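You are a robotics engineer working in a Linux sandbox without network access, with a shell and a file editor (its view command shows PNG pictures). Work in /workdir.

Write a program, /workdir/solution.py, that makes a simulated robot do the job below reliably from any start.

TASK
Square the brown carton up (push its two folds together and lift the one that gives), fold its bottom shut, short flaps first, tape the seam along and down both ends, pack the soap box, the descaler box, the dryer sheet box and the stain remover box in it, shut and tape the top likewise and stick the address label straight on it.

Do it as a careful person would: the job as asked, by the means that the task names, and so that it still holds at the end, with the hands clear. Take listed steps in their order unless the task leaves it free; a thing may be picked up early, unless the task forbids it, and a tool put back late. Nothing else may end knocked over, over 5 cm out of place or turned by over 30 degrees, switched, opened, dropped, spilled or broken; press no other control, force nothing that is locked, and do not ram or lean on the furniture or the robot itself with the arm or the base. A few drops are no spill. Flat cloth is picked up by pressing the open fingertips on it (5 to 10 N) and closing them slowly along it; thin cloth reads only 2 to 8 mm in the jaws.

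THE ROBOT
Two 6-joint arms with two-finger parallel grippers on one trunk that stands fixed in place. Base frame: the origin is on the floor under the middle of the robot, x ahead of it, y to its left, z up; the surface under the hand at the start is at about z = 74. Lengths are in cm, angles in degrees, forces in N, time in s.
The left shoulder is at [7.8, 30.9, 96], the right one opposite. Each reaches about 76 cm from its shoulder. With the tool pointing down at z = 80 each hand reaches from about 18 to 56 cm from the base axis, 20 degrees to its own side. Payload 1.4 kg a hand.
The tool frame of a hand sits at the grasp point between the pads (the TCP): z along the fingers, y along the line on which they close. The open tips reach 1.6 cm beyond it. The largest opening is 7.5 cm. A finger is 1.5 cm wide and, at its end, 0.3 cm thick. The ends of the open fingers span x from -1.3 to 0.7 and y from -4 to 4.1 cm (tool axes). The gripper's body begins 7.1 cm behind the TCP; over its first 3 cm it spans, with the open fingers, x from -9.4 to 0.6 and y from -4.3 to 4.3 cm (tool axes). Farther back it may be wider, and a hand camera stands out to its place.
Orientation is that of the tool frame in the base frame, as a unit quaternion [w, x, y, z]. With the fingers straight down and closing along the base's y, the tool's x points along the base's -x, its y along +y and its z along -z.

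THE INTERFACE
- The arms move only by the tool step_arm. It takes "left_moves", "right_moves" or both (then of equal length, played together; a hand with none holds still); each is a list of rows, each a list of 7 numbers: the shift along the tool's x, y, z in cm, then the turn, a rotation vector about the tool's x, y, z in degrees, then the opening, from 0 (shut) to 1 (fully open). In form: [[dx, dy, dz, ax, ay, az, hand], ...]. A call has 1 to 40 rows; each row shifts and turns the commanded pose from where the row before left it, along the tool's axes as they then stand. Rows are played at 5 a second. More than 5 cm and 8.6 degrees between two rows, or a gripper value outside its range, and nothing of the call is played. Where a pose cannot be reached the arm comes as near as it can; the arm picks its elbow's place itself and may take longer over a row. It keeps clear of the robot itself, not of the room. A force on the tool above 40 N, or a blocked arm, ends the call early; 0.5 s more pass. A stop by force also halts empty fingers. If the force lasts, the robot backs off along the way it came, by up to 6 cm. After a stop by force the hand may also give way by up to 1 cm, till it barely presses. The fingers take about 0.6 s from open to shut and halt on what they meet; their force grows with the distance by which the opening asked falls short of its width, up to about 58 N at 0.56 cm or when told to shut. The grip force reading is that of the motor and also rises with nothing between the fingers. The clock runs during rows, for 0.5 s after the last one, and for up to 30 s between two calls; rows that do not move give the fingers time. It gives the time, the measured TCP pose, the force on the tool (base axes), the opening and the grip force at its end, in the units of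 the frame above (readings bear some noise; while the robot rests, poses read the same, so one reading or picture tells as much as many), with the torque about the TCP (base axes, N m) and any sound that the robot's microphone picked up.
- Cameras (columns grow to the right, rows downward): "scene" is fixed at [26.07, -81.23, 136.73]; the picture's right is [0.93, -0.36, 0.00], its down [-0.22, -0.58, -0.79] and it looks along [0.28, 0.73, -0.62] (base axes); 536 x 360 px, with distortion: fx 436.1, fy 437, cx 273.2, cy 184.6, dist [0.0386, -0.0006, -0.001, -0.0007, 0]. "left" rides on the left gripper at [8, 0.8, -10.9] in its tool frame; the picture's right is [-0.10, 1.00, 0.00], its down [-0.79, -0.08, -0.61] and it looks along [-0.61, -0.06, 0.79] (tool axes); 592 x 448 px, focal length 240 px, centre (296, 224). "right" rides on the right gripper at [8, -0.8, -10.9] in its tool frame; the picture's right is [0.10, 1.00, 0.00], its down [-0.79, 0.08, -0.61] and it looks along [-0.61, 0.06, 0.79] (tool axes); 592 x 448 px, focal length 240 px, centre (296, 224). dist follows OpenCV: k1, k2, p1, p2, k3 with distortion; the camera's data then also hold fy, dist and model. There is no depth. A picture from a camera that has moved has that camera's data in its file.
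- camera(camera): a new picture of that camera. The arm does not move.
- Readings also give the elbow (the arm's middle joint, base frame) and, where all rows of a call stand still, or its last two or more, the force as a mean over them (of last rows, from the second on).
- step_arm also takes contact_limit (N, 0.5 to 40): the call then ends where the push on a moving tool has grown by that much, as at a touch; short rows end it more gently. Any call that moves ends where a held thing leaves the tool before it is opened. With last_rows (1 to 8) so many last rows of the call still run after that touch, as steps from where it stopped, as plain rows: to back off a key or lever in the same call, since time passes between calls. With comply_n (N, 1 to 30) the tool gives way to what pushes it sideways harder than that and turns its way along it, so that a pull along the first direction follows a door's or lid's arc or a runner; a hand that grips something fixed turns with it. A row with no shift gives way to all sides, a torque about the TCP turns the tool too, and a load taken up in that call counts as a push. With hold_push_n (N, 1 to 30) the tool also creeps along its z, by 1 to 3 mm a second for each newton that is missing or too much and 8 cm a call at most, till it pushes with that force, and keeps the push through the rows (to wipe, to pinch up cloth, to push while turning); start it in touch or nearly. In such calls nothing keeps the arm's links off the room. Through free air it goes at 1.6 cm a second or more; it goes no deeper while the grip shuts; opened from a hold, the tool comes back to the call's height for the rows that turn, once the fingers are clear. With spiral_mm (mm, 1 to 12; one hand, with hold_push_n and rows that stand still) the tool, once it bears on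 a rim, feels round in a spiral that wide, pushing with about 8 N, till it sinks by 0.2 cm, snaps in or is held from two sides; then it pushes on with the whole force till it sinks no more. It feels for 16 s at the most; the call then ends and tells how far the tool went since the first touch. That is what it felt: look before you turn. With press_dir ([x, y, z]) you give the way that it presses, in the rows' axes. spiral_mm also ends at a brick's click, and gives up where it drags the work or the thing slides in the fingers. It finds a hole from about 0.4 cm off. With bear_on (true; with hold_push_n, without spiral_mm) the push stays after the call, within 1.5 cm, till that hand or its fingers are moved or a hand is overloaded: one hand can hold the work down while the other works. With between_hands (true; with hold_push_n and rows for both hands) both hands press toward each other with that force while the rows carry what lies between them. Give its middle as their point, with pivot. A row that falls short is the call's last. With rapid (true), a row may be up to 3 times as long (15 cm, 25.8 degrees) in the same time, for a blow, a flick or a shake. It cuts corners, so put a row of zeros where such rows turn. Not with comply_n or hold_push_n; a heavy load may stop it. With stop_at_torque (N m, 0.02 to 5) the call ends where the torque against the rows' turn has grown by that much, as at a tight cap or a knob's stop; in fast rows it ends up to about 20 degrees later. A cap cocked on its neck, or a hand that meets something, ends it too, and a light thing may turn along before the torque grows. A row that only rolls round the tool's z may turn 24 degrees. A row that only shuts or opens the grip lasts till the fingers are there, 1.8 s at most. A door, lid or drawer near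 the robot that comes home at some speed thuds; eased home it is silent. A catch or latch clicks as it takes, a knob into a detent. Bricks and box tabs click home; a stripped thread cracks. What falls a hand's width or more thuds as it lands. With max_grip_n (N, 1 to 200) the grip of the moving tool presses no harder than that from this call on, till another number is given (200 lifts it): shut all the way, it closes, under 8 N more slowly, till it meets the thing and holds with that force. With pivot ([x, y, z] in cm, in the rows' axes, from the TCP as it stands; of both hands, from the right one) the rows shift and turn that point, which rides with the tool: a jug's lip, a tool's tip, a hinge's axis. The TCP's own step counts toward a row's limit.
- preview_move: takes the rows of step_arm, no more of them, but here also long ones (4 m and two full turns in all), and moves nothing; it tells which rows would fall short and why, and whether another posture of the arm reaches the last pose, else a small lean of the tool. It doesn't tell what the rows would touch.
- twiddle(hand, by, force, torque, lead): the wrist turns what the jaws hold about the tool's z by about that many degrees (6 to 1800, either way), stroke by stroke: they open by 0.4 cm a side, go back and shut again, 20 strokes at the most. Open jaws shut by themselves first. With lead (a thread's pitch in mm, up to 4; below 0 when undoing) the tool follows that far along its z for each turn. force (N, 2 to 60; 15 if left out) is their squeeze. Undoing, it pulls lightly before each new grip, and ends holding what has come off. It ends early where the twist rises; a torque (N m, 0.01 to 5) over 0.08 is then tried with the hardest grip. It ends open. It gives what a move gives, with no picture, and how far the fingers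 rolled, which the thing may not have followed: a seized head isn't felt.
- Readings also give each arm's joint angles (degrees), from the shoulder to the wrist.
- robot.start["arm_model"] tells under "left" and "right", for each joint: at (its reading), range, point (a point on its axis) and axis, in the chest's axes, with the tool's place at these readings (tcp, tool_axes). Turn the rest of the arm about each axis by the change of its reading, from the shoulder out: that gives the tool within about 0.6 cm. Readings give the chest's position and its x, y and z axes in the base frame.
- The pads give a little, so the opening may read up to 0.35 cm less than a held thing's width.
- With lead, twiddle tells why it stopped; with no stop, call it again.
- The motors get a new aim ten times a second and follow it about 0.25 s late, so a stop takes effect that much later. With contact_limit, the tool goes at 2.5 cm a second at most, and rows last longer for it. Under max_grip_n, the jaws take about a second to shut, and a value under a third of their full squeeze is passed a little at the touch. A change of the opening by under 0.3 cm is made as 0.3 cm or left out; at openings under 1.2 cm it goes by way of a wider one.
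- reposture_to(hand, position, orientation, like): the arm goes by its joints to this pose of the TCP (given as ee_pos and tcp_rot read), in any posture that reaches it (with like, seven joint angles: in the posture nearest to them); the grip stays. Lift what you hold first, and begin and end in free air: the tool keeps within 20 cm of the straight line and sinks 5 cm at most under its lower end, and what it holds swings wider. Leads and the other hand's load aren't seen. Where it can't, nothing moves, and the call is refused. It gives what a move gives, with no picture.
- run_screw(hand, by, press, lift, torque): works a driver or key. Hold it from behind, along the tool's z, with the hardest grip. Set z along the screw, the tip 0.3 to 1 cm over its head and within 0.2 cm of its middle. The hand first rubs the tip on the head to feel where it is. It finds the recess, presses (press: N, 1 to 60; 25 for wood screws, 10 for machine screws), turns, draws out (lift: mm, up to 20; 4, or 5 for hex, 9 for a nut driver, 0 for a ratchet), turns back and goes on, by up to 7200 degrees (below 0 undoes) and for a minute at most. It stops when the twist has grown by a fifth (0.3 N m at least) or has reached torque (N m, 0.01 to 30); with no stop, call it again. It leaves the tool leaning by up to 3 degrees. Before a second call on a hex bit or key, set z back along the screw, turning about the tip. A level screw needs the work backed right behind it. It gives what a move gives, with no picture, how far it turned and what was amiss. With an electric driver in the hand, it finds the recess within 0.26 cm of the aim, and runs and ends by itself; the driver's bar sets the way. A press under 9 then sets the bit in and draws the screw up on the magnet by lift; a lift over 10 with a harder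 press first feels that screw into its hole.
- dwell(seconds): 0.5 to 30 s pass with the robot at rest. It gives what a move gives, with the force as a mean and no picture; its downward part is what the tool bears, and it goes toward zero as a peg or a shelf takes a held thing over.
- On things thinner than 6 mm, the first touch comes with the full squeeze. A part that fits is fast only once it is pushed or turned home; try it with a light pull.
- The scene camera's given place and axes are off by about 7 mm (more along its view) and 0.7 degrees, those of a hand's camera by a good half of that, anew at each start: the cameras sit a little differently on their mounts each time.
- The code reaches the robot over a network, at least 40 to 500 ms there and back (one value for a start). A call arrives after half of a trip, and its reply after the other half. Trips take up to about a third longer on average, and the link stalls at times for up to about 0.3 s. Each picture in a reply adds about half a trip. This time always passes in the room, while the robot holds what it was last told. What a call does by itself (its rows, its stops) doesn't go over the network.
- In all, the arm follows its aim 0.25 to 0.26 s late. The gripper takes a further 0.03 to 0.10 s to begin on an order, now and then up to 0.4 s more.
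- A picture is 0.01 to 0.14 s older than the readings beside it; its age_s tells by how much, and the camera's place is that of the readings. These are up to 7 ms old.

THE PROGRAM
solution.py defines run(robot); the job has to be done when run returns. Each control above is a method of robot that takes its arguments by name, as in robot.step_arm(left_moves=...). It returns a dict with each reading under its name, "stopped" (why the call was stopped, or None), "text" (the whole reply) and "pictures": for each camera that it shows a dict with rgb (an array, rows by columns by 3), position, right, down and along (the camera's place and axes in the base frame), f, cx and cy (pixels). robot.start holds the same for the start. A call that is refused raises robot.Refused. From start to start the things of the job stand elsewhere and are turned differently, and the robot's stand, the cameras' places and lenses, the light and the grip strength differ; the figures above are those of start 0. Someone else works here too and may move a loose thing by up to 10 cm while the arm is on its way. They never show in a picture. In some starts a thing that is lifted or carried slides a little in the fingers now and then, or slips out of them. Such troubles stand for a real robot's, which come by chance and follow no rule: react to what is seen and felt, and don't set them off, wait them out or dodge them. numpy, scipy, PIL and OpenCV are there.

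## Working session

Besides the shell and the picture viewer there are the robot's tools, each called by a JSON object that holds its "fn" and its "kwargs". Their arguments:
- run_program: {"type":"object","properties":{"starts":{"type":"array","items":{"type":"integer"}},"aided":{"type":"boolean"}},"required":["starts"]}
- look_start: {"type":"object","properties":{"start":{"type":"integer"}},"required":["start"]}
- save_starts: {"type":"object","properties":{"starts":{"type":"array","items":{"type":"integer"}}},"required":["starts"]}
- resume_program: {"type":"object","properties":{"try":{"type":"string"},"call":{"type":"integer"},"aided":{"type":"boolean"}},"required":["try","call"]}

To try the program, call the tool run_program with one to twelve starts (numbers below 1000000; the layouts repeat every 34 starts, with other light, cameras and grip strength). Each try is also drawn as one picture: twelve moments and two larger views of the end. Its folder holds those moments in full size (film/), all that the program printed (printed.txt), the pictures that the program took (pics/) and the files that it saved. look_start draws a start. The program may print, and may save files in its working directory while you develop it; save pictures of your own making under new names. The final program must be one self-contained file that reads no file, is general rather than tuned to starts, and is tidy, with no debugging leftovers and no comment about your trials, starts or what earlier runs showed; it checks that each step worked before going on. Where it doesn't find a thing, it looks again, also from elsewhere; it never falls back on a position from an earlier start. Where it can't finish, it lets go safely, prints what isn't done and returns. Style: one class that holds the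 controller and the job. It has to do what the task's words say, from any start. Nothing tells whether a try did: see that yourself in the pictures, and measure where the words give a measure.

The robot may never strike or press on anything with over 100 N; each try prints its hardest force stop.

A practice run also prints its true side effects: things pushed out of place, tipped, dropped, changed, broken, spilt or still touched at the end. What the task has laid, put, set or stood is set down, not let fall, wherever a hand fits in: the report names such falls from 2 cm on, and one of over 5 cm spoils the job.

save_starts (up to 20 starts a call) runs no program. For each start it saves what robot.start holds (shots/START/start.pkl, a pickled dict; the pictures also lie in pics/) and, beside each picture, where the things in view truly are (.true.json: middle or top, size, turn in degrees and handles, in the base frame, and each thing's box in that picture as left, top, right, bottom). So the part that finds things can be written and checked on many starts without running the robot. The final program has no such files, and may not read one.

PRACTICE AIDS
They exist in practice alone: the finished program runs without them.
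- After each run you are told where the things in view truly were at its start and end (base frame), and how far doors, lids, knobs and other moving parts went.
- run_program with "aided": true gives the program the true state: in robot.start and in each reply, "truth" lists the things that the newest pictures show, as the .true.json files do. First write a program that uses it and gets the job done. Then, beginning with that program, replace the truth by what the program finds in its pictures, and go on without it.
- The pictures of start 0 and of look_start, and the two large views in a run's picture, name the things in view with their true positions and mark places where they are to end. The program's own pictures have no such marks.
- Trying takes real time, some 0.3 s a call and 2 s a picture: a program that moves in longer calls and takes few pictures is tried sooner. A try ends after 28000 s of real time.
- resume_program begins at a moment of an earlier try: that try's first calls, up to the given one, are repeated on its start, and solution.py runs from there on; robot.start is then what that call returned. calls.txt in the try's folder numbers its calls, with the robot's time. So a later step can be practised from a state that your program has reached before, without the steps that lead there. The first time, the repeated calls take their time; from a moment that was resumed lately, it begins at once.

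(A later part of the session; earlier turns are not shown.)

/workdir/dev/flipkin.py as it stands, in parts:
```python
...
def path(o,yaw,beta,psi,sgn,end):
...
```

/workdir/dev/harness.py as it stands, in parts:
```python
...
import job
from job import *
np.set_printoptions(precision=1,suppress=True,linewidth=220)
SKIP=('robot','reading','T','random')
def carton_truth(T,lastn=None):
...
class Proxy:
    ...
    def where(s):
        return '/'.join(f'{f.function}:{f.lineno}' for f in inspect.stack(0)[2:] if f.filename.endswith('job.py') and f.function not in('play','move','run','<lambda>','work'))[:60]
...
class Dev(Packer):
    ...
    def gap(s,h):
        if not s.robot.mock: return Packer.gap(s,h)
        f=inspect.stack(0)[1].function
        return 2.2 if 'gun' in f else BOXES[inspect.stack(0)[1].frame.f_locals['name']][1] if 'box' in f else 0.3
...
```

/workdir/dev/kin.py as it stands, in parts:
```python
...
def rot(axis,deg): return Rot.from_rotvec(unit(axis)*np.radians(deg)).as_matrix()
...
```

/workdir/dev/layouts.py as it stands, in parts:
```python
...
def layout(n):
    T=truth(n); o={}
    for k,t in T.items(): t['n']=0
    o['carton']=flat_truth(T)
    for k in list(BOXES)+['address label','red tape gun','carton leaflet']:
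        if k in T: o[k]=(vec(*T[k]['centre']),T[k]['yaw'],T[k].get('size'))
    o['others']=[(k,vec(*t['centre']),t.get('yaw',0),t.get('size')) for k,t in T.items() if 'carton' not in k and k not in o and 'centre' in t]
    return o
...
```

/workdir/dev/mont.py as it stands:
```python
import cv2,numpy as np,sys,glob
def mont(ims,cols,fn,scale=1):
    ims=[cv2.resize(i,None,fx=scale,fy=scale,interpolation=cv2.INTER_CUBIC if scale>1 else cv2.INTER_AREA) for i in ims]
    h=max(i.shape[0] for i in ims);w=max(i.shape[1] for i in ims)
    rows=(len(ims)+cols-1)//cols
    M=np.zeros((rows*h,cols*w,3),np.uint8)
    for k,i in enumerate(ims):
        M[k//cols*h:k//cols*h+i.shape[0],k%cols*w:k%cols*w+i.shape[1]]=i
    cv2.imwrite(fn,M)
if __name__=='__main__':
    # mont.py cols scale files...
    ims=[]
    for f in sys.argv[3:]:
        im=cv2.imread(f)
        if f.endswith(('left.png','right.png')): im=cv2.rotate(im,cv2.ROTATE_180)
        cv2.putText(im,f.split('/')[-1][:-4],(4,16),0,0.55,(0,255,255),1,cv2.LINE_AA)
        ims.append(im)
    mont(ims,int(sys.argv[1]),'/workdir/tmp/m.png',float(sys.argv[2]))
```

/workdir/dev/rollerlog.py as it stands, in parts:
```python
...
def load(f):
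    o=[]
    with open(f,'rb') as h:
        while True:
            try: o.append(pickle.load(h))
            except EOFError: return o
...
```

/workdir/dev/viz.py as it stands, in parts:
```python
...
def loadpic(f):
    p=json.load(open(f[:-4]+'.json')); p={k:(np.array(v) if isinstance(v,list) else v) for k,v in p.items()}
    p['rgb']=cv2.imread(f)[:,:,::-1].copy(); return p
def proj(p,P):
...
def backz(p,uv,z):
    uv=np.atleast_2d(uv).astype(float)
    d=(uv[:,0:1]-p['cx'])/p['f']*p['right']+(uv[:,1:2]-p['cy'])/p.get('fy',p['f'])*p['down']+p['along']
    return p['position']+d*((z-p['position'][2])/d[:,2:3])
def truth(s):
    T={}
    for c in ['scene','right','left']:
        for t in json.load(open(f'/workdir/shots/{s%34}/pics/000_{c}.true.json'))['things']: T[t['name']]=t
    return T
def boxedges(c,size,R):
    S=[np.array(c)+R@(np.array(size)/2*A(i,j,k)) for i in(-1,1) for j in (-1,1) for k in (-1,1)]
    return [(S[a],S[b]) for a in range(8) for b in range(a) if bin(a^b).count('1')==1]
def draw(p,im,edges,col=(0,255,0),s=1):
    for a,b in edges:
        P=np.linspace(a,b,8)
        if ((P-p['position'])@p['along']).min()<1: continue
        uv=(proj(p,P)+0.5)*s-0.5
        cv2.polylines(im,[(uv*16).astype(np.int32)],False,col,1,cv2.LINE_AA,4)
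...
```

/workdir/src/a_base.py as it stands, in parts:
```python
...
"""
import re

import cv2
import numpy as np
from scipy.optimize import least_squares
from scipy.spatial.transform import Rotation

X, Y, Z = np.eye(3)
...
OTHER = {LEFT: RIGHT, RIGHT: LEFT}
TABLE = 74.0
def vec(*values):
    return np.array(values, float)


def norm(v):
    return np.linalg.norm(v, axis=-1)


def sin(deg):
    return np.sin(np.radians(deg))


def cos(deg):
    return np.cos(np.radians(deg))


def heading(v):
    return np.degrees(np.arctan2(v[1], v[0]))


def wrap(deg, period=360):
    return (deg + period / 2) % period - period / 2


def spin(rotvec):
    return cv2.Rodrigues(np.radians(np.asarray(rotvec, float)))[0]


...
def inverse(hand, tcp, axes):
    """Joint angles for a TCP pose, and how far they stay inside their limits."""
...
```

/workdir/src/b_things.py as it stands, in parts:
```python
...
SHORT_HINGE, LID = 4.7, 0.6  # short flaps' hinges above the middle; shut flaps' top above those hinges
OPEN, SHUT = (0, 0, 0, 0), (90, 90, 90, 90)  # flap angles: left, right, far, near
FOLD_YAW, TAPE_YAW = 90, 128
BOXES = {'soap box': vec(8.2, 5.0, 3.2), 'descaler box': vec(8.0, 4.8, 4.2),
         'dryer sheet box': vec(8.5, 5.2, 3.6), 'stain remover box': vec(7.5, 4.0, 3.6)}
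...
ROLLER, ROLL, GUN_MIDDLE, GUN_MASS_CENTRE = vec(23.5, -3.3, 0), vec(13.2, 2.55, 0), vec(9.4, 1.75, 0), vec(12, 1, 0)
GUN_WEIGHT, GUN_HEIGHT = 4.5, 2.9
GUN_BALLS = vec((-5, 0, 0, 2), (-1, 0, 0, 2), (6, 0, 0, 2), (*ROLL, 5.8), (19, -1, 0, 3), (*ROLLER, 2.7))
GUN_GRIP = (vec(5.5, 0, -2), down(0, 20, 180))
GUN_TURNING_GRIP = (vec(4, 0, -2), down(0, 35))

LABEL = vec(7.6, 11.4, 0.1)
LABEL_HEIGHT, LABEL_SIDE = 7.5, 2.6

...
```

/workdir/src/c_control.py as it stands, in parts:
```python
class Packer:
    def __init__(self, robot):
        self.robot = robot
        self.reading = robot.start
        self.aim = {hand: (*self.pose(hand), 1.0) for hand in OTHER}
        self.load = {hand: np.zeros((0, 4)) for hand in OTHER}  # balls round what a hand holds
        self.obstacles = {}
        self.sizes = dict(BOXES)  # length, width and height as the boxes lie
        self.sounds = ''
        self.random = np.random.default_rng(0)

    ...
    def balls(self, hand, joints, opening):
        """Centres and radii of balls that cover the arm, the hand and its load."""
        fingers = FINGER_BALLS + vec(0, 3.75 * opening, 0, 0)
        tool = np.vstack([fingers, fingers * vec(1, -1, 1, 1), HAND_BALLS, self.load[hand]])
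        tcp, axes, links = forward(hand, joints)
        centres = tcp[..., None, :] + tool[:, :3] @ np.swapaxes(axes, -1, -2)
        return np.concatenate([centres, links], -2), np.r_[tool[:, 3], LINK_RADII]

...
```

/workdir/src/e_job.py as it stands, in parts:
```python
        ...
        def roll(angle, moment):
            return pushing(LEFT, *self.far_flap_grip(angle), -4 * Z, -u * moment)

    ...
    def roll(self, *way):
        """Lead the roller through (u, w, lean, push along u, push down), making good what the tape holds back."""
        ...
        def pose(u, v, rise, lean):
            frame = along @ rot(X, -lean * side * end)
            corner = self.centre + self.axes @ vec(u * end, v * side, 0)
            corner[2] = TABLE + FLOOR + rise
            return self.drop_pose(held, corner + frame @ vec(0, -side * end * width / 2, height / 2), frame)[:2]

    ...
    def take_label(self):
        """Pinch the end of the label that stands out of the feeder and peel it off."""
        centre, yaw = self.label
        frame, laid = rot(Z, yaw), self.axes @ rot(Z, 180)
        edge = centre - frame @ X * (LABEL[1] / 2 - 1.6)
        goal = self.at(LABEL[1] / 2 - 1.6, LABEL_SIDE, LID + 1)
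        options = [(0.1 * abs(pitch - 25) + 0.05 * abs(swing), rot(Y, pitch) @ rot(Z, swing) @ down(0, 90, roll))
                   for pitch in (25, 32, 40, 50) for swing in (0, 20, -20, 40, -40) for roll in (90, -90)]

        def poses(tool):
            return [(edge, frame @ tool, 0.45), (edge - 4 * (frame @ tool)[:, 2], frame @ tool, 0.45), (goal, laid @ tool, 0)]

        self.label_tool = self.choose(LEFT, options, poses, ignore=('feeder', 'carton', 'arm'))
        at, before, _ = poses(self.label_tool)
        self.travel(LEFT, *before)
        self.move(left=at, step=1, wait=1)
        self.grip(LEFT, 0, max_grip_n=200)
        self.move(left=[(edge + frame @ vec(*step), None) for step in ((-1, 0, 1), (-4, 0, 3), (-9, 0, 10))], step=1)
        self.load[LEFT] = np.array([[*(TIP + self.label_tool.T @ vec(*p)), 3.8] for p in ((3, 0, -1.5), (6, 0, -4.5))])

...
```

View /workdir/tmp/m.png

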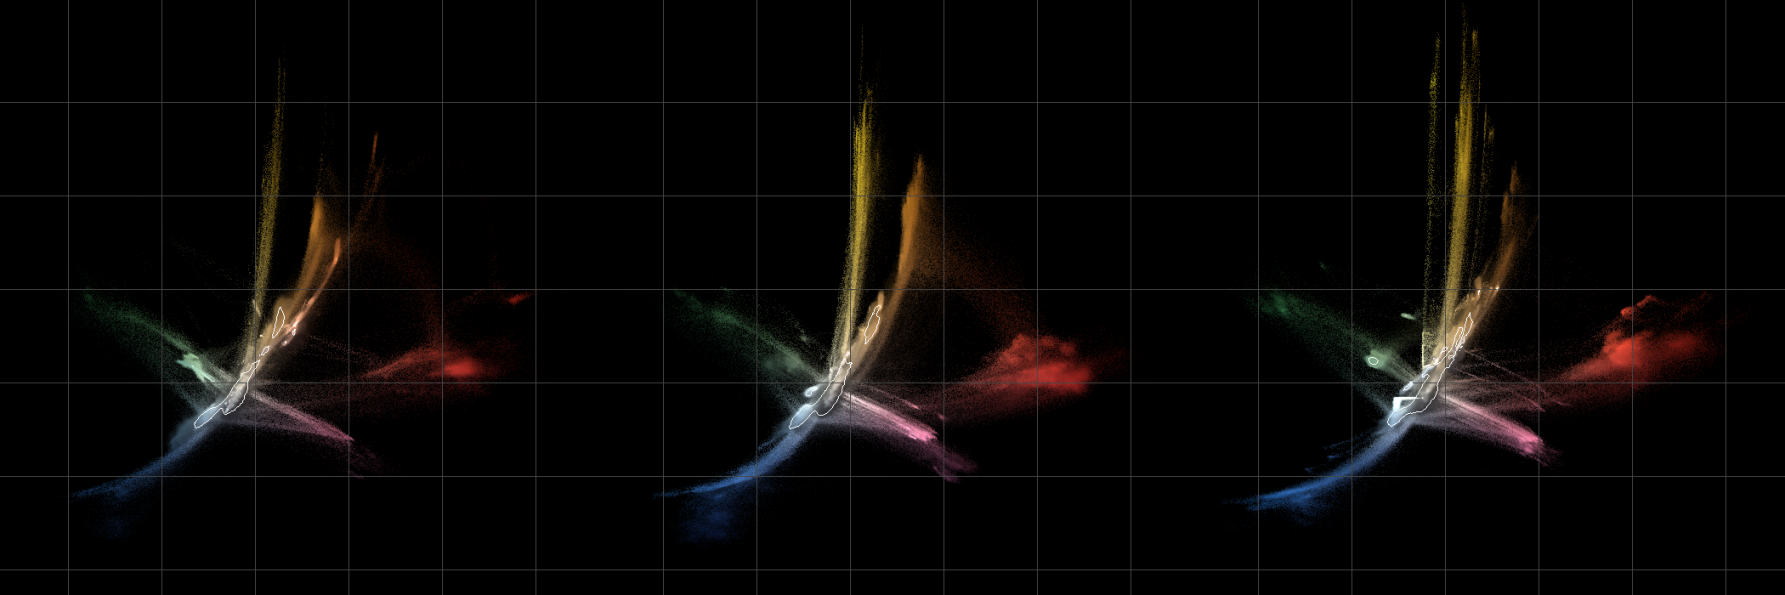

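```bash
cd /workdir; cat > dev/chroma2.py <<'E'
import sys; sys.path.insert(0,'/workdir/dev')
from layouts import *
from viz import loadpic,proj
np.set_printoptions(precision=2)
def chroma(rgb):
    l=np.log(cv2.GaussianBlur(rgb.astype(np.float32),(0,0),0.8)+6)
    return np.stack([l[...,0]-l[...,1],l[...,2]-l[...,1],l.mean(-1)],-1)
def samp(p,c,P):
    uv=proj(p,P).round().astype(int); ok=(uv>=0).all(1)&(uv[:,0]<c.shape[1])&(uv[:,1]<c.shape[0]); return c[uv[ok,1],uv[ok,0]]
G=np.array([(a,b,0) for a in np.linspace(-1,1,30) for b in np.linspace(-1,1,30)])
for s in range(0,34,2):
    o=layout(s); line=f'{s:2d}'
    for cam in ('scene','right'):
        p=loadpic(f'/workdir/shots/{s}/pics/000_{cam}.png'); c=chroma(p['rgb'])
        k=samp(p,c,o['carton'][0]+G*vec(14,9,0)@rot(Z,o['carton'][1]).T); k=k[k[:,0]-k[:,1]>0.3]
        t=samp(p,c,vec(48,-10,74)+G*vec(14,45,0)); b=t[:,1]-t[:,0]; t=t[(b>np.percentile(b,75))]
        g=np.median(c[380:440,250:340].reshape(-1,3),0) if cam!='scene' else ''
        line+=f' | T{np.median(t,0)} C{np.median(k,0)} {g}'
    print(line)
f=open('/workdir/runs/070_start3/shots.pkl','rb')
while 1:
    try: d=pickle.load(f)
    except EOFError: break
    p={k:np.array(v) if isinstance(v,list) else v for k,v in d['pic'].items()}; c=chroma(p['rgb'])
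    t=samp(p,c,vec(48,-10,74)+G*vec(14,45,0)); b=t[:,1]-t[:,0]; t=t[(b>np.percentile(b,75))]
    print(d['camera'],np.median(t,0),np.median(c[380:440,250:340].reshape(-1,3),0) if d['camera']!='scene' else '')
print({k:v for k,v in p.items() if k!='rgb'})
E
python dev/chroma2.py
```

```text
 0 | T[-0.17  0.12  4.89] C[ 0.23 -0.37  4.61]  | T[-0.17  0.13  4.9 ] C[ 0.23 -0.34  4.75] [ 0.03 -0.02  4.22]
 2 | T[-0.12  0.07  4.88] C[ 0.26 -0.48  4.5 ]  | T[-0.1   0.06  4.58] C[ 0.29 -0.46  4.49] [ 0.07 -0.08  3.71]
 4 | T[-0.12  0.06  4.76] C[ 0.27 -0.5   4.32]  | T[-0.13  0.08  4.78] C[ 0.26 -0.43  4.39] [ 0.03 -0.04  3.66]
 6 | T[-0.2   0.11  4.93] C[ 0.2  -0.38  4.81]  | T[-0.16  0.13  4.77] C[ 0.23 -0.34  4.72] [ 0.04 -0.01  4.04]
 8 | T[-0.14  0.15  4.61] C[ 0.26 -0.36  4.5 ]  | T[-0.18  0.14  4.74] C[ 0.21 -0.34  4.64] [-0.03  0.07  3.75]
10 | T[-0.2   0.15  4.84] C[ 0.2  -0.34  4.59]  | T[-0.17  0.14  4.85] C[ 0.23 -0.35  4.57] [-0.    0.03  3.84]
12 | T[-0.16  0.1   4.78] C[ 0.24 -0.44  4.47]  | T[-0.18  0.11  4.7 ] C[ 0.22 -0.39  4.7 ] [-0.03  0.04  3.86]
14 | T[-0.15  0.05  4.91] C[ 0.24 -0.43  4.64]  | T[-0.1   0.04  5.  ] C[ 0.27 -0.42  4.9 ] [ 0.08 -0.1   4.17]
16 | T[-0.14  0.11  4.67] C[ 0.26 -0.43  4.53]  | T[-0.13  0.1   4.83] C[ 0.26 -0.38  4.75] [0.01 0.01 3.92]
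18 | T[-0.16  0.1   4.61] C[ 0.25 -0.43  4.49]  | T[-0.18  0.11  4.87] C[ 0.21 -0.37  4.79] [-0.02  0.03  3.8 ]
20 | T[-0.19  0.12  4.85] C[ 0.21 -0.4   4.44]  | T[-0.17  0.11  4.79] C[ 0.22 -0.36  4.49] [-0.01  0.02  3.8 ]
22 | T[-0.13  0.11  4.96] C[ 0.26 -0.39  4.56]  | T[-0.17  0.13  4.82] C[ 0.22 -0.35  4.82] [-0.    0.03  4.04]
24 | T[-0.15  0.12  4.79] C[ 0.24 -0.36  4.69]  | T[-0.16  0.14  4.8 ] C[ 0.24 -0.33  4.76] [ 0.04 -0.    3.89]
26 | T[-0.17  0.1   4.77] C[ 0.23 -0.44  4.44]  | T[-0.16  0.1   4.82] C[ 0.23 -0.39  4.55] [ 0.01 -0.03  4.03]
28 | T[-0.2   0.13  4.84] C[ 0.21 -0.38  4.54]  | T[-0.19  0.12  4.91] C[ 0.21 -0.36  4.71] [ 0.01 -0.02  3.77]
30 | T[-0.12  0.09  4.75] C[ 0.27 -0.41  4.6 ]  | T[-0.12  0.08  4.76] C[ 0.27 -0.41  4.66] [ 0.06 -0.06  4.06]
32 | T[-0.19  0.18  4.63] C[ 0.22 -0.34  4.41]  | T[-0.18  0.15  4.91] C[ 0.21 -0.32  4.78] [ 0.02 -0.    3.88]
scene [0.   0.04 3.86] 
scene [-0.16  0.11  4.8 ] 
right [-0.13  0.12  3.98] [-0.02  0.07  3.41]
scene [-0.17  0.11  4.83] 
scene [-0.16  0.11  4.83] 
scene [-0.16  0.11  4.84] 
right [-0.18  0.13  4.75] [-0.02  0.06  3.05]
scene [-0.16  0.11  4.95] 
scene [-0.16  0.11  4.94] 
scene [-0.16  0.11  4.96] 
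scene [-0.16  0.11  4.85] 
right [-0.19  0.14  4.59] [-0.02  0.06  2.88]
{'position': array([ 41.28, -43.78, 100.65]), 'right': array([-0.94,  0.33, -0.06]), 'down': array([0.08, 0.38, 0.92]), 'along': array([ 0.32,  0.86, -0.38]), 'f': 240.0, 'cx': 296.0, 'cy': 224.0, 'age_s': 0.041}
```

```bash
cd /workdir; cat > tmp/g.py <<'E'
import sys; sys.path.insert(0,'/workdir/dev')
from layouts import *
from viz import loadpic,proj,draw,boxedges,mont
ims=[]
for s,cam in ((16,'right'),(8,'scene'),(8,'right'),(18,'right'),(7,'scene'),(22,'scene')):
    p=loadpic(f'/workdir/shots/{s}/pics/000_{cam}.png')
    T=truth(s); im=p['rgb'][:,:,::-1].copy()
    hsv=cv2.cvtColor(im,cv2.COLOR_BGR2HSV); m=((hsv[...,0]<4)|(hsv[...,0]>176))&(hsv[...,1]>150)&(hsv[...,2]>80)
    n,l,st,ce=cv2.connectedComponentsWithStats(cv2.dilate(m.astype(np.uint8),np.ones((15,15))))
    from viz import backz
    ok=[i for i in range(1,n) if backz(p,ce[i],77)[0,1]<-25]
    c=ce[max(ok,key=lambda i:st[i,4])].astype(int)
    big=cv2.resize(im,None,fx=3,fy=3,interpolation=cv2.INTER_CUBIC)
    if 'red tape gun' in T and 0:
        t=T['red tape gun']; R=rot(Z,t['yaw']); o=vec(*t['handles'][0])
        draw(p,big,boxedges(o+R@vec(1.25,0,0),(14.5,2.2,2.2),R),s=3)
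    big=cv2.copyMakeBorder(big,300,300,300,300,0); ims.append(big[c[1]*3+40:c[1]*3+560,c[0]*3:c[0]*3+600])
mont(ims,3,'/workdir/tmp/m.png',1)
E
python tmp/g.py
```

```text
(no output)
```

View /workdir/tmp/m.png

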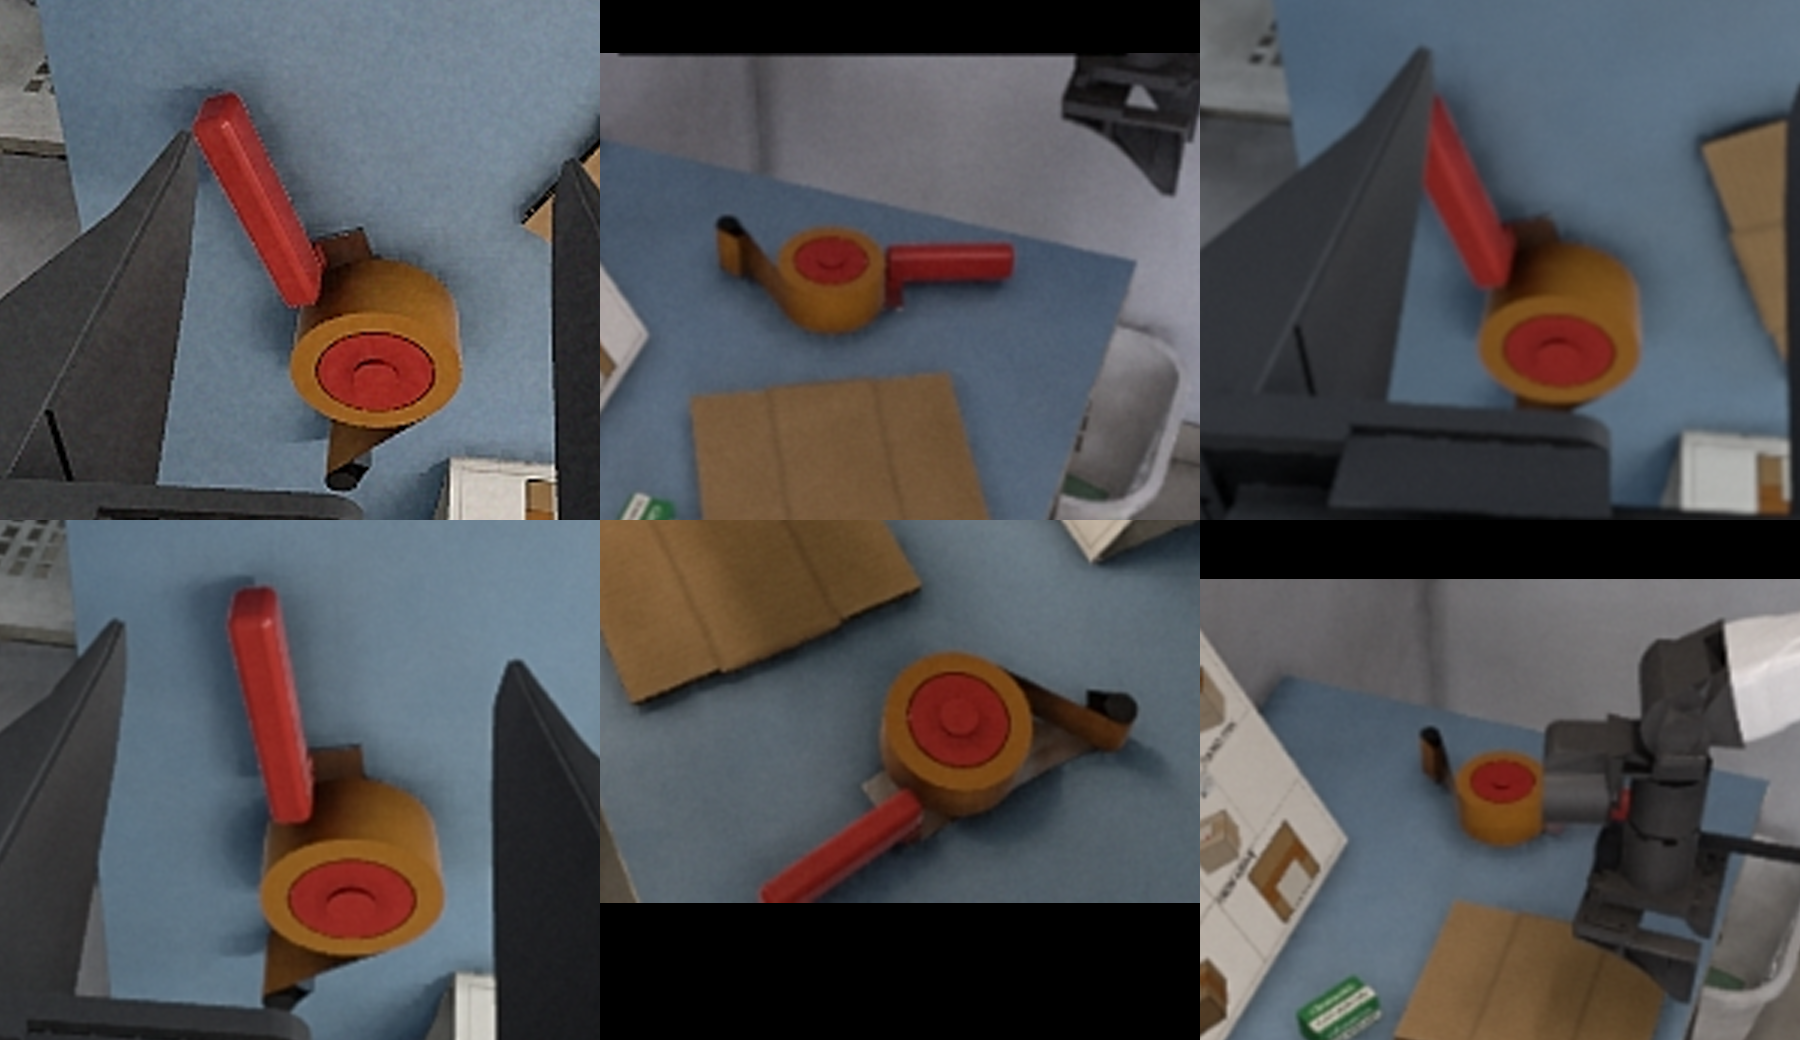

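```bash
cd /workdir; cat > tmp/g.py <<'E'
import sys; sys.path.insert(0,'/workdir/dev')
from layouts import *
from viz import loadpic,proj,draw,boxedges,mont
ims=[]
for cam in ('left','right'):
    A=[];
    for s in range(34):
        p=loadpic(f'/workdir/shots/{s}/pics/000_{cam}.png'); l=np.log(p['rgb']+6.)
        sat=np.hypot(l[...,0]-l[...,1],l[...,2]-l[...,1])
        A.append((l.mean(-1)<4.5)&(sat<0.16))
    im=cv2.cvtColor((255-np.mean(A,0)*255).astype(np.uint8),cv2.COLOR_GRAY2BGR)
    im=cv2.resize(im,None,fx=1.6,fy=1.6)
    st=pickle.load(open('/workdir/shots/33/start.pkl','rb')); w,x,y,z=st[cam+'_tcp_rot']; R=Rotation.from_quat([x,y,z,w]).as_matrix(); t=vec(*st[cam+'_ee_pos'])
    for sd in (-1,1):
        F=vec((0.6,0,1.6),(-1,0,1.6),(0.6,0.3,1.6),(-1,0.3,1.6),(0.6,0,-7.1),(-4,0,-4),(0.6,2.9,-5.5),(-4,2.9,-5.5),(-9,0,-6.3))+vec(0,3.75,0)
        F=F*vec(1,sd,1); uv=(proj(p,t+F@R.T)+.5)*1.6-.5
        for q in uv: cv2.circle(im,tuple(q.round().astype(int)),2,(0,0,255),-1)
        cv2.polylines(im,[cv2.convexHull(uv.round().astype(np.int32))],True,(0,200,0),1)
    ims.append(im)
mont(ims,2,'/workdir/tmp/m.png',1)
E
python tmp/g.py
```

```text
(no output)
```

View /workdir/tmp/m.png

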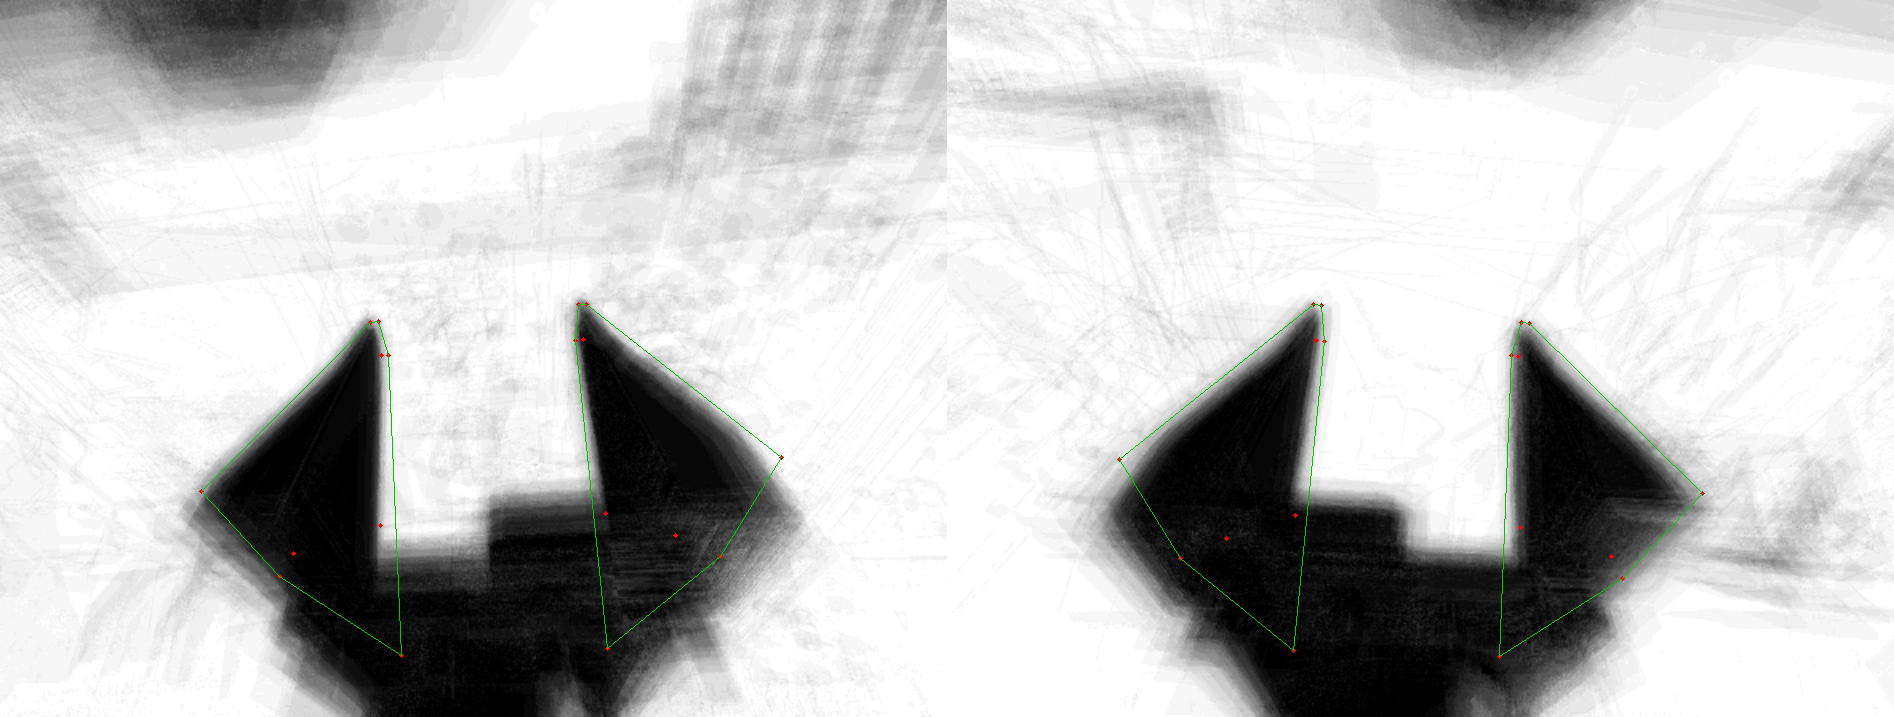

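```bash
cd /workdir; cat > src/b_vision.py <<'E'


# Colours as (hue, its spread, least saturation) of the logarithms of red and of blue over green.
COLOURS = {'carton': (-55, 19, 0.25), 'tape': (-58, 16, 0.75), 'gun': (-8, 17, 0.5), 'table': (145, 30, 0.12),
           'soap box': (-84, 11, 0.35), 'descaler box': (143, 25, 0.42),
           'dryer sheet box': (30, 20, 0.22), 'stain remover box': (-152, 25, 0.25)}
TABLE_TINT = vec(-0.16, 0.11)
CORNERS = vec(*[(x, y, z) for x in (-1, 1) for y in (-1, 1) for z in (-1, 1)])
RING = np.column_stack([cos(np.arange(0, 360, 24)), sin(np.arange(0, 360, 24)), np.zeros(15)])
FINGER = vec((0.6, 0, 1.6), (-1, 0, 1.6), (-1, 0.3, 1.6), (0.6, 0, -7.1), (0.6, 3, -5.8), (0.6, 3, -7.1), (-9, 0, -6.3))
PALM = vec(-4.4, 0, -10) + CORNERS * vec(5, 4.6, 3.3)


def ramp(value, middle, width):
    return np.clip((value - middle) / width + 0.5, 0, 1)


def project(view, points, nudge=None):
    """Pixels of points; the nudge is how far the camera is turned about its pivot and shifted."""
    nudge = view.nudge if nudge is None else nudge
    local = ((points - view.pivot - nudge[3:]) @ spin(nudge[:3]) + view.pivot - view.position) @ view.axes
    xy = local[..., :2] / np.maximum(local[..., 2:], 0.5)
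    return xy * (1 + view.bulge * np.minimum((xy**2).sum(-1, keepdims=True), 1)) * view.focal + view.middle


def sample(image, pixels):
    """The image's values at these pixels, zero outside of it."""
    flat = np.clip(pixels, -9, 2000).reshape(-1, 1, 2).astype(np.float32)
    parts = [cv2.remap(image, flat[i:i + 30000], None, cv2.INTER_LINEAR) for i in range(0, len(flat), 30000)]
    return np.concatenate(parts or [np.zeros(0)]).reshape(pixels.shape[:-1])


def cover(view, solids):
    """Mask of what these convex solids hide."""
    mask = np.zeros(view.light.shape, np.float32)
    for solid in solids:
        hull = cv2.convexHull(project(view, solid).astype(np.float32))
        cv2.fillConvexPoly(mask, np.round(hull * 8).astype(np.int32), 1, shift=3)
    return mask


def share(view, colour):
    """How much each pixel has of this colour."""
    if colour == 'label':
        return ramp(view.light, 4.85, 0.3) * (1 - ramp(view.saturation, 0.12, 0.06))
    hue, spread, least = COLOURS[colour]
    return ramp(view.saturation, least, 0.35 * least) * (1 - ramp(np.abs(wrap(view.hue - hue)), spread, 8))


def evidence(view, colour):
    """Picture that is 1 on things of this colour, -1 on others and 0 where it cannot be told."""
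    if colour not in view.evidence:
        own, coloured = share(view, colour), ramp(view.saturation, 0.27, 0.1)
        other = np.maximum(coloured, share(view, 'table'))
        if colour == 'label':
            other = 1
        elif colour not in BOXES:
            other = np.maximum(other, ramp(view.light, 4.4, 0.2))
        if colour == 'table':
            own = own * (1 - share(view, 'descaler box'))
        view.evidence[colour] = ((own - other * (1 - own)) * view.open * ramp(view.light, 2.6, 0.3)**(colour != 'label')).astype(np.float32)
    return view.evidence[colour]


def outline(view, solids, spacing=5):
    """Points on the silhouette of convex solids, as weights of their corners, and its outward normals."""
    corners = np.vstack(solids)
    pixels, ahead = project(view, corners), (corners - view.position) @ view.axes[:, 2] > 2
    weights, normals, first = [np.zeros((0, len(corners)))], [np.zeros((0, 2))], 0
    for solid in solids:
        hull = first + cv2.convexHull(pixels[first:first + len(solid)].astype(np.float32), returnPoints=False)[:, 0]
        first += len(solid)
        for a, b in zip(hull, np.roll(hull, -1)):
            edge = pixels[b] - pixels[a]
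            if ahead[a] and ahead[b] and norm(edge) > 2:
                count = int(np.clip(norm(edge) / spacing, 1, 30))
                t = (np.arange(count) + 0.5) / count
                weights.append(np.zeros((count, len(corners))))
                weights[-1][:, a], weights[-1][:, b] = 1 - t, t
                normals.append(np.tile(vec(edge[1], -edge[0]) / norm(edge), (count, 1)))
    weights, normals = np.vstack(weights), np.vstack(normals)
    outside = sample(cover(view, solids), project(view, weights @ corners) + 2.5 * normals) < 0.5
    return weights[outside], normals[outside]


def match_edges(view, colour, solids, reach):
    """For points of the silhouette that are in sight: weights, normals, where the edge was found and how plain it is."""
    weights, normals = outline(view, solids)
    pixels, steps = project(view, weights @ np.vstack(solids)), np.arange(-reach - 3, reach + 3.1, 0.5)
    profiles = sample(evidence(view, colour), pixels[:, None] + normals[:, None] * steps[:, None])
    windows, taper = np.lib.stride_tricks.sliding_window_view(profiles, 13, axis=1), vec(1, 2, 3, 3, 3, 2) / 14
    inside, outside = windows[..., :6] @ taper, -windows[..., :6:-1] @ taper
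    plain = np.minimum(inside, outside)
    best = (inside + outside + plain - 0.2 * np.abs(steps[6:-6]) / reach).argmax(1)
    seen = np.abs(profiles[:, 2 * reach - 1:2 * reach + 14]).mean(1) > 0.45
    plain = plain[np.arange(len(best)), best]
    keep = seen | (plain > 0.3)
    return weights[keep], normals[keep], (pixels + normals * steps[6 + best, None])[keep], plain[keep]


def search(view, colour, solids, shifts):
    """How well the solids, moved by each of the shifts, explain the picture."""
    weights, normals = outline(view, solids, 8)
    if len(weights) < 6:
        return np.zeros(len(shifts))
    points, picture = weights @ np.vstack(solids), cv2.blur(evidence(view, colour), (3, 3))
    pixels = project(view, points + shifts[:, None])
    margin = np.clip(0.9 * view.focal[0] / norm(points.mean(0) - view.position), 2.5, 7) * normals
    inside, outside = sample(picture, pixels - margin), sample(picture, pixels + margin)
    return (inside - 0.7 * outside * np.maximum(inside, 0.3)).mean(1) / 1.7


def locate(views, colour, shape, guesses, leeway, radius):
    """Fit a shape to its outline in several pictures, each of whose cameras may be a little off.

    shape(values) gives convex solids; the first two values are its place, which is sought within the
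    radius round each guess. Returns the values, their uncertainty and the share of the outline found.
    """
    steps = np.arange(-radius, radius + 0.1, 1 if radius < 9 else 1.5)
    shifts = vec(*[(x, y, 0) for x in steps for y in steps])
    near, best = (norm(shifts[:, None] - shifts) < 3.1), None
    for guess in guesses:
        scores = vec(*[search(view, colour, shape(guess), shifts) for view in views]) - 0.004 * norm(shifts)
        total = sum(np.where(near, np.maximum(score, 0), 0).max(1) + 0.2 * score for score in scores)
        if best is None or total.max() > best[0]:
            best = (total.max(), guess, total.argmax(), scores)
    _, start, index, scores = best
    own = [shifts[np.where(near[index], score, -9).argmax()] if score[near[index]].max() > 0.15 else shifts[index] for score in scores]
    start = np.r_[start[:2] + shifts[index, :2], start[2:]]
    count = len(start)
    prior = np.r_[start, np.concatenate([view.nudge for view in views])]
    firmness = block_diag(np.diag(1 / vec(*leeway)**2), *[view.firmness for view in views])
    state, fitted = prior.copy(), [SimpleNamespace(**vars(view)) for view in views]
    for turn, reach in enumerate((7, 7, 5, 3, 3, 2)):
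        solids = shape(state[:count])
        matches = [match_edges(view, colour, [solid + (shift - shifts[index]) * (turn == 0) for solid in solids], reach)
                   for view, shift in zip(fitted, own)]

        def misfit(values):
            corners = np.vstack(shape(values[:count]))
            return np.concatenate([((project(view, weights @ corners, nudge) - found) * normals).sum(1) for view, nudge,
                                   (weights, normals, found, _) in zip(views, values[count:].reshape(-1, 6), matches)])

        trust = np.concatenate([ramp(plain, 0.35, 0.3) / (1 + len(plain) / 25) for *_, plain in matches])
        errors = misfit(state)
        slopes = np.column_stack([(misfit(state + 0.01 * unit) - errors) / 0.01 for unit in np.eye(len(state))])
        step = 0 * state
        for scale in ((30, 8, 3) if turn == 0 else (reach, reach / 2, reach / 2)):
            weighted = slopes.T * trust / (1 + ((errors + slopes @ step) / scale)**2)
            normal = weighted @ slopes + firmness
            step = np.linalg.solve(normal, firmness @ (prior - state) - weighted @ errors)
        state = state + step
        for view, nudge in zip(fitted, state[count:].reshape(-1, 6)):
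            view.nudge = nudge
    plain = np.concatenate([plain for *_, plain in matches])
    covariance = np.linalg.inv(normal)
    return SimpleNamespace(values=state[:count], doubt=np.sqrt(np.diag(covariance))[:count], views=fitted, covariance=covariance,
                           found=((plain > 0.25) & (np.abs(errors + slopes @ step) < 1.8)).sum() / (len(plain) + 5))


def block(centre, axes, half):
    return centre + (CORNERS * half) @ axes.T


def lying(size, height=TABLE):
    """Shape of a block on the table, from its place and heading."""
    return lambda values: [block(vec(*values[:2], height + size[2] / 2), rot(Z, values[2]), size / 2)]


def gun_shape(values):
    """The tape gun's red parts: its handle and the hub of its roll."""
    origin, axes = vec(*values[:2], TABLE + GUN_HEIGHT), rot(Z, values[2])
    return [block(origin + axes @ HANDLE[0], axes, HANDLE[1]), origin + axes @ (ROLL + HUB[0] * Z) + HUB[1] * RING]
E
python - <<'E'
s=open('/workdir/src/a_base.py').read()
s=s.replace("import re\n\nimport cv2\nimport numpy as np\nfrom scipy.optimize import least_squares\n","import re\nfrom types import SimpleNamespace\n\nimport cv2\nimport numpy as np\nfrom scipy.linalg import block_diag\n")
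open('/workdir/src/a_base.py','w').write(s)
s=open('/workdir/src/b_things.py').read()
s=s.replace("GUN_WEIGHT, GUN_HEIGHT = 4.5, 2.9\n","GUN_WEIGHT, GUN_HEIGHT = 4.5, 2.9\nHANDLE, HUB = (vec(1.25, 0, 0), vec(7.2, 1.1, 1.4)), (2.45, 3.75)\n")
s=s.replace("LABEL = vec(7.6, 11.4, 0.1)","LABEL = vec(11.4, 7.6, 0.1)").replace("7.5, 2.6","7.5, 2.9")
s=s.replace("OPEN, SHUT =","FLAT = vec(36, 24.8, 0.9)\nOPEN, SHUT =")
open('/workdir/src/b_things.py','w').write(s)
s=open('/workdir/src/e_job.py').read()
s=s.replace("LABEL[1]","LABEL[0]")
open('/workdir/src/e_job.py','w').write(s)
s=open('/workdir/dev/harness.py').read()
s=s.replace("from job import *\n","from job import *\nfrom scipy.optimize import least_squares\n")
open('/workdir/dev/harness.py','w').write(s)
E
cat > src/d_vision.py <<'E'

    # ------------------------------------------------------------------ looking

    def view(self, camera, picture):
        """A picture with its colours, its camera and the part of it that the robot leaves open."""
        logs = np.log(cv2.GaussianBlur(np.asarray(picture['rgb'], np.float32), (0, 0), 0.7) + 6)
        view = SimpleNamespace(
            camera=camera, light=logs.mean(-1), evidence={}, position=vec(*picture['position']),
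            axes=np.column_stack([picture['right'], picture['down'], picture['along']]),
            focal=vec(picture['f'], picture.get('fy', picture['f'])), middle=vec(picture['cx'], picture['cy']) - 0.5,
            bulge=picture.get('dist', [0])[0], nudge=np.zeros(6))
        if camera == 'scene':
            view.pivot, view.firmness = view.position, np.diag(1 / vec(0.5, 0.5, 0.5, 0.6, 0.6, 0.6)**2)
        else:
            view.pivot, view.firmness = self.pose(camera)[0], np.diag(1 / vec(2.5, 2.5, 2.5, 0.35, 0.35, 0.35)**2)
        tint = logs[..., [0, 2]] - logs[..., 1:2]
        if camera not in self.casts:
            table = project(view, vec(*[(x, y, TABLE) for x in range(34, 63) for y in range(-55, 36)]))
            tints = np.column_stack([sample(np.ascontiguousarray(tint[..., i]), table) for i in (0, 1)])
            tints = tints[norm(tints - TABLE_TINT) < 0.11]
            if len(tints) > 300:
                self.casts[camera] = np.median(tints, 0) - TABLE_TINT
        tint = tint - self.casts.get(camera, 0)
        view.saturation, view.hue = norm(tint), heading(np.moveaxis(tint, -1, 0))
        solids = []
        for hand in OTHER:
            tcp, axes = self.pose(hand)
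            if hand == camera:
                finger = FINGER + Y * self.gap(hand) / 2
                solids += [tcp + part @ axes.T for part in (finger, finger * vec(1, -1, 1), PALM)]
                continue
            for centre, radius in zip(*self.balls(hand, inverse(hand, tcp, axes)[0], self.gap(hand) / 7.5)):
                if (centre - view.position) @ view.axes[:, 2] > radius:
                    solids.append(centre + (radius + 1) * RING @ view.axes.T)
        view.open = 1 - cv2.dilate(cover(view, solids), np.ones((9, 9)))
        return view

    def look(self, *cameras):
        return [self.view(camera, self.robot.camera(camera=camera)['pictures'][camera]) for camera in cameras]

    def seek(self, views, colour, shapes, height, area, yaws):
        """Find a thing anywhere on the table: the best fit of its shapes round the patches of its colour."""
        seen = np.mean([np.maximum(sample(evidence(view, colour), project(view, GRID + Z * height)), 0) for view in views], 0)
        side, fits = int(np.sqrt(area)) | 1, []
        density = cv2.GaussianBlur(seen, (0, 0), side / 3)
        for attempt in range(3):
            cell = np.unravel_index(density.argmax(), density.shape)
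            if density[cell] < 0.03:
                break
            density = density * (norm(GRID - GRID[cell]) > side + 2)
            for variant, shape in enumerate(shapes):
                fits.append(locate(views, colour, shape, [vec(*GRID[cell][:2], yaw) for yaw in yaws], (5, 5, 20), min(8, side * 0.7 // 1)))
                fits[-1].variant = variant
            if max(fit.found for fit in fits) > 0.6:
                break
        return max(fits, key=lambda fit: fit.found, default=None)
E
cat >> src/b_things.py <<'E'
GRID = vec(*[[(x, y, TABLE) for y in range(-72, 51)] for x in range(12, 91)])
E
sed -i "s/        self.sounds = ''/        self.sounds = ''\n        self.casts = {}/" src/c_control.py
cat > dev/vt.py <<'E'
"""vision tests on the saved starts"""
import sys; sys.path.insert(0,'/workdir/dev')
from layouts import *
from mont import mont
class R0:
    def __init__(s,st): s.start=st
def start_views(n):
    st=pickle.load(open(f'/workdir/shots/{n}/start.pkl','rb')); p=Packer(R0(st))
    V=[p.view(c,st['pictures'][c]) for c in ('scene','left','right')]
    for v in V: v.rgb=np.array(st['pictures'][v.camera]['rgb'])
    return p,V
def overlay(v,solids,im=None,col=(0,255,0),s=1):
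    im=cv2.resize(v.rgb[:,:,::-1],None,fx=s,fy=s) if im is None else im
    w,n=outline(v,solids,2)
    for q in project(v,w@np.vstack(solids)):
        if np.abs(q).max()<3000: cv2.circle(im,tuple(np.round((q+.5)*s-.5).astype(int)),0,col,1)
    return im
if __name__=='__main__':
    E={}
    for n in map(int,sys.argv[1:]):
        t0=time.time(); p,V=start_views(n); o=layout(n); line=f'{n:2d}'; fits=[]
        for name,col,shapes,h,area,yaws in [('carton','carton',[lying(FLAT)],.5,800,range(50,131,10)),('red tape gun','gun',[gun_shape],4,80,range(-20,70,10))]+[(b,b,[lying(BOXES[b])],2,40,range(0,180,20)) for b in BOXES]+[('address label','label',[lying(LABEL,TABLE+7.5)],7.5,80,range(-40,41,15))]:
            f=p.seek(V,col,shapes,h,area,yaws)
            if f is None: line+=f' |{name[:4]} none'; continue
            fits.append((f,shapes[0]))
            if name in o:
                c,yaw=o[name][:2]
                if 'gun' in name: c=vec(*truth(n)[name]['handles'][0])
                e=np.r_[f.values[:2]-c[:2],wrap(f.values[2]-yaw-90*('label' in name),180)]; E.setdefault(name,[]).append(e)
                line+=f' |{name[:4]} {e[0]:4.1f} {e[1]:4.1f} {e[2]:3.0f} q{f.found:.2f}'
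            else: line+=f' |{name[:4]}@{f.values[0]:3.0f} {f.values[1]:3.0f} {f.values[2]:3.0f} q{f.found:.2f}'
        print(line,'%.0fs'%(time.time()-t0))
        ims=[]
        for i in range(3):
            im=None
            for f,sh in fits: im=overlay(f.views[i],sh(f.values),im)
            ims.append(im)
        mont(ims,3,f'/workdir/tmp/v{n}.png')
    for k,e in E.items(): print(k,np.median(e,0).round(2),np.median(np.abs(e),0).round(2))
E
python dev/build.py; python dev/vt.py 0 1 2 8 16 18
```

```text
 0 |cart  0.4  0.3   1 q0.65 |red @ 54 -56  -4 q0.76 |soap -0.8  0.7   2 q0.48 |desc -0.8  1.8   1 q0.41 |drye -0.8  1.2   1 q0.40 |stai  6.9  1.6   8 q0.51 |addr 24.4 -26.5 -60 q0.31 2s
 1 |cart -0.3 -0.2   0 q0.79 |red @ 36 -67   8 q0.69 |soap  0.6  1.0  -0 q0.58 |desc  1.0  0.3  -4 q0.67 |drye  0.1 -0.2   1 q0.62 |stai  0.8 -1.9  -2 q0.36 |addr  8.9 -22.7  15 q0.30 1s
 2 |cart  0.8  0.8   2 q0.74 |red @ 49 -48   4 q0.70 |soap  0.3  0.6   4 q0.64 |desc  1.3  2.0   2 q0.53 |drye -0.2  0.3   1 q0.84 |stai  1.4 -0.0  -2 q0.53 |addr 22.2 -56.8 -31 q0.10 1s
 8 |cart -0.0  0.4   1 q0.92 |red   1.9 -0.3  -1 q0.80 |soap -0.4 -0.1  16 q0.44 |desc -2.0 -1.9   1 q0.43 |drye -0.6  0.2   2 q0.69 |stai -28.4 -57.2  84 q0.47 |addr 25.3 -52.0 -26 q0.38 1s
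16 |cart  0.0  0.5   0 q0.85 |red   0.6  0.1  -1 q0.76 |soap  0.1 -0.2  -1 q0.46 |desc  0.2 -0.5  -1 q0.71 |drye -0.3 -0.5  -1 q0.68 |stai -0.6 -0.1   1 q0.53 |addr 24.6 -60.1 -30 q0.25 1s
18 |cart -0.6  1.6   0 q0.82 |red   0.8  1.6  -0 q0.82 |soap  0.1  0.8  -0 q0.46 |desc  0.1 -0.9   4 q0.57 |drye -0.4  1.3  -2 q0.79 |stai  0.2  1.7   2 q0.65 |addr 16.7 -23.7 -14 q0.28 1s
carton [0.  0.5 0.4] [0.3 0.5 0.4]
soap box [0.1 0.7 1. ] [0.4 0.7 1.7]
descaler box [ 0.2 -0.1  1.2] [0.9 1.3 1.8]
dryer sheet box [-0.4  0.3  0.6] [0.4 0.4 1.1]
stain remover box [ 0.5 -0.1  1.7] [1.1 1.7 2.4]
address label [ 23.3 -39.2 -28. ] [23.3 39.2 28. ]
red tape gun [ 0.8  0.1 -0.9] [0.8 0.3 0.9]
```

```bash
cd /workdir; python - <<'E'
import cv2,numpy as np
cv2.imwrite('tmp/m.png',np.vstack([cv2.imread(f'tmp/v{n}.png') for n in (0,8,18)]))
E
```

```text
(no output)
```

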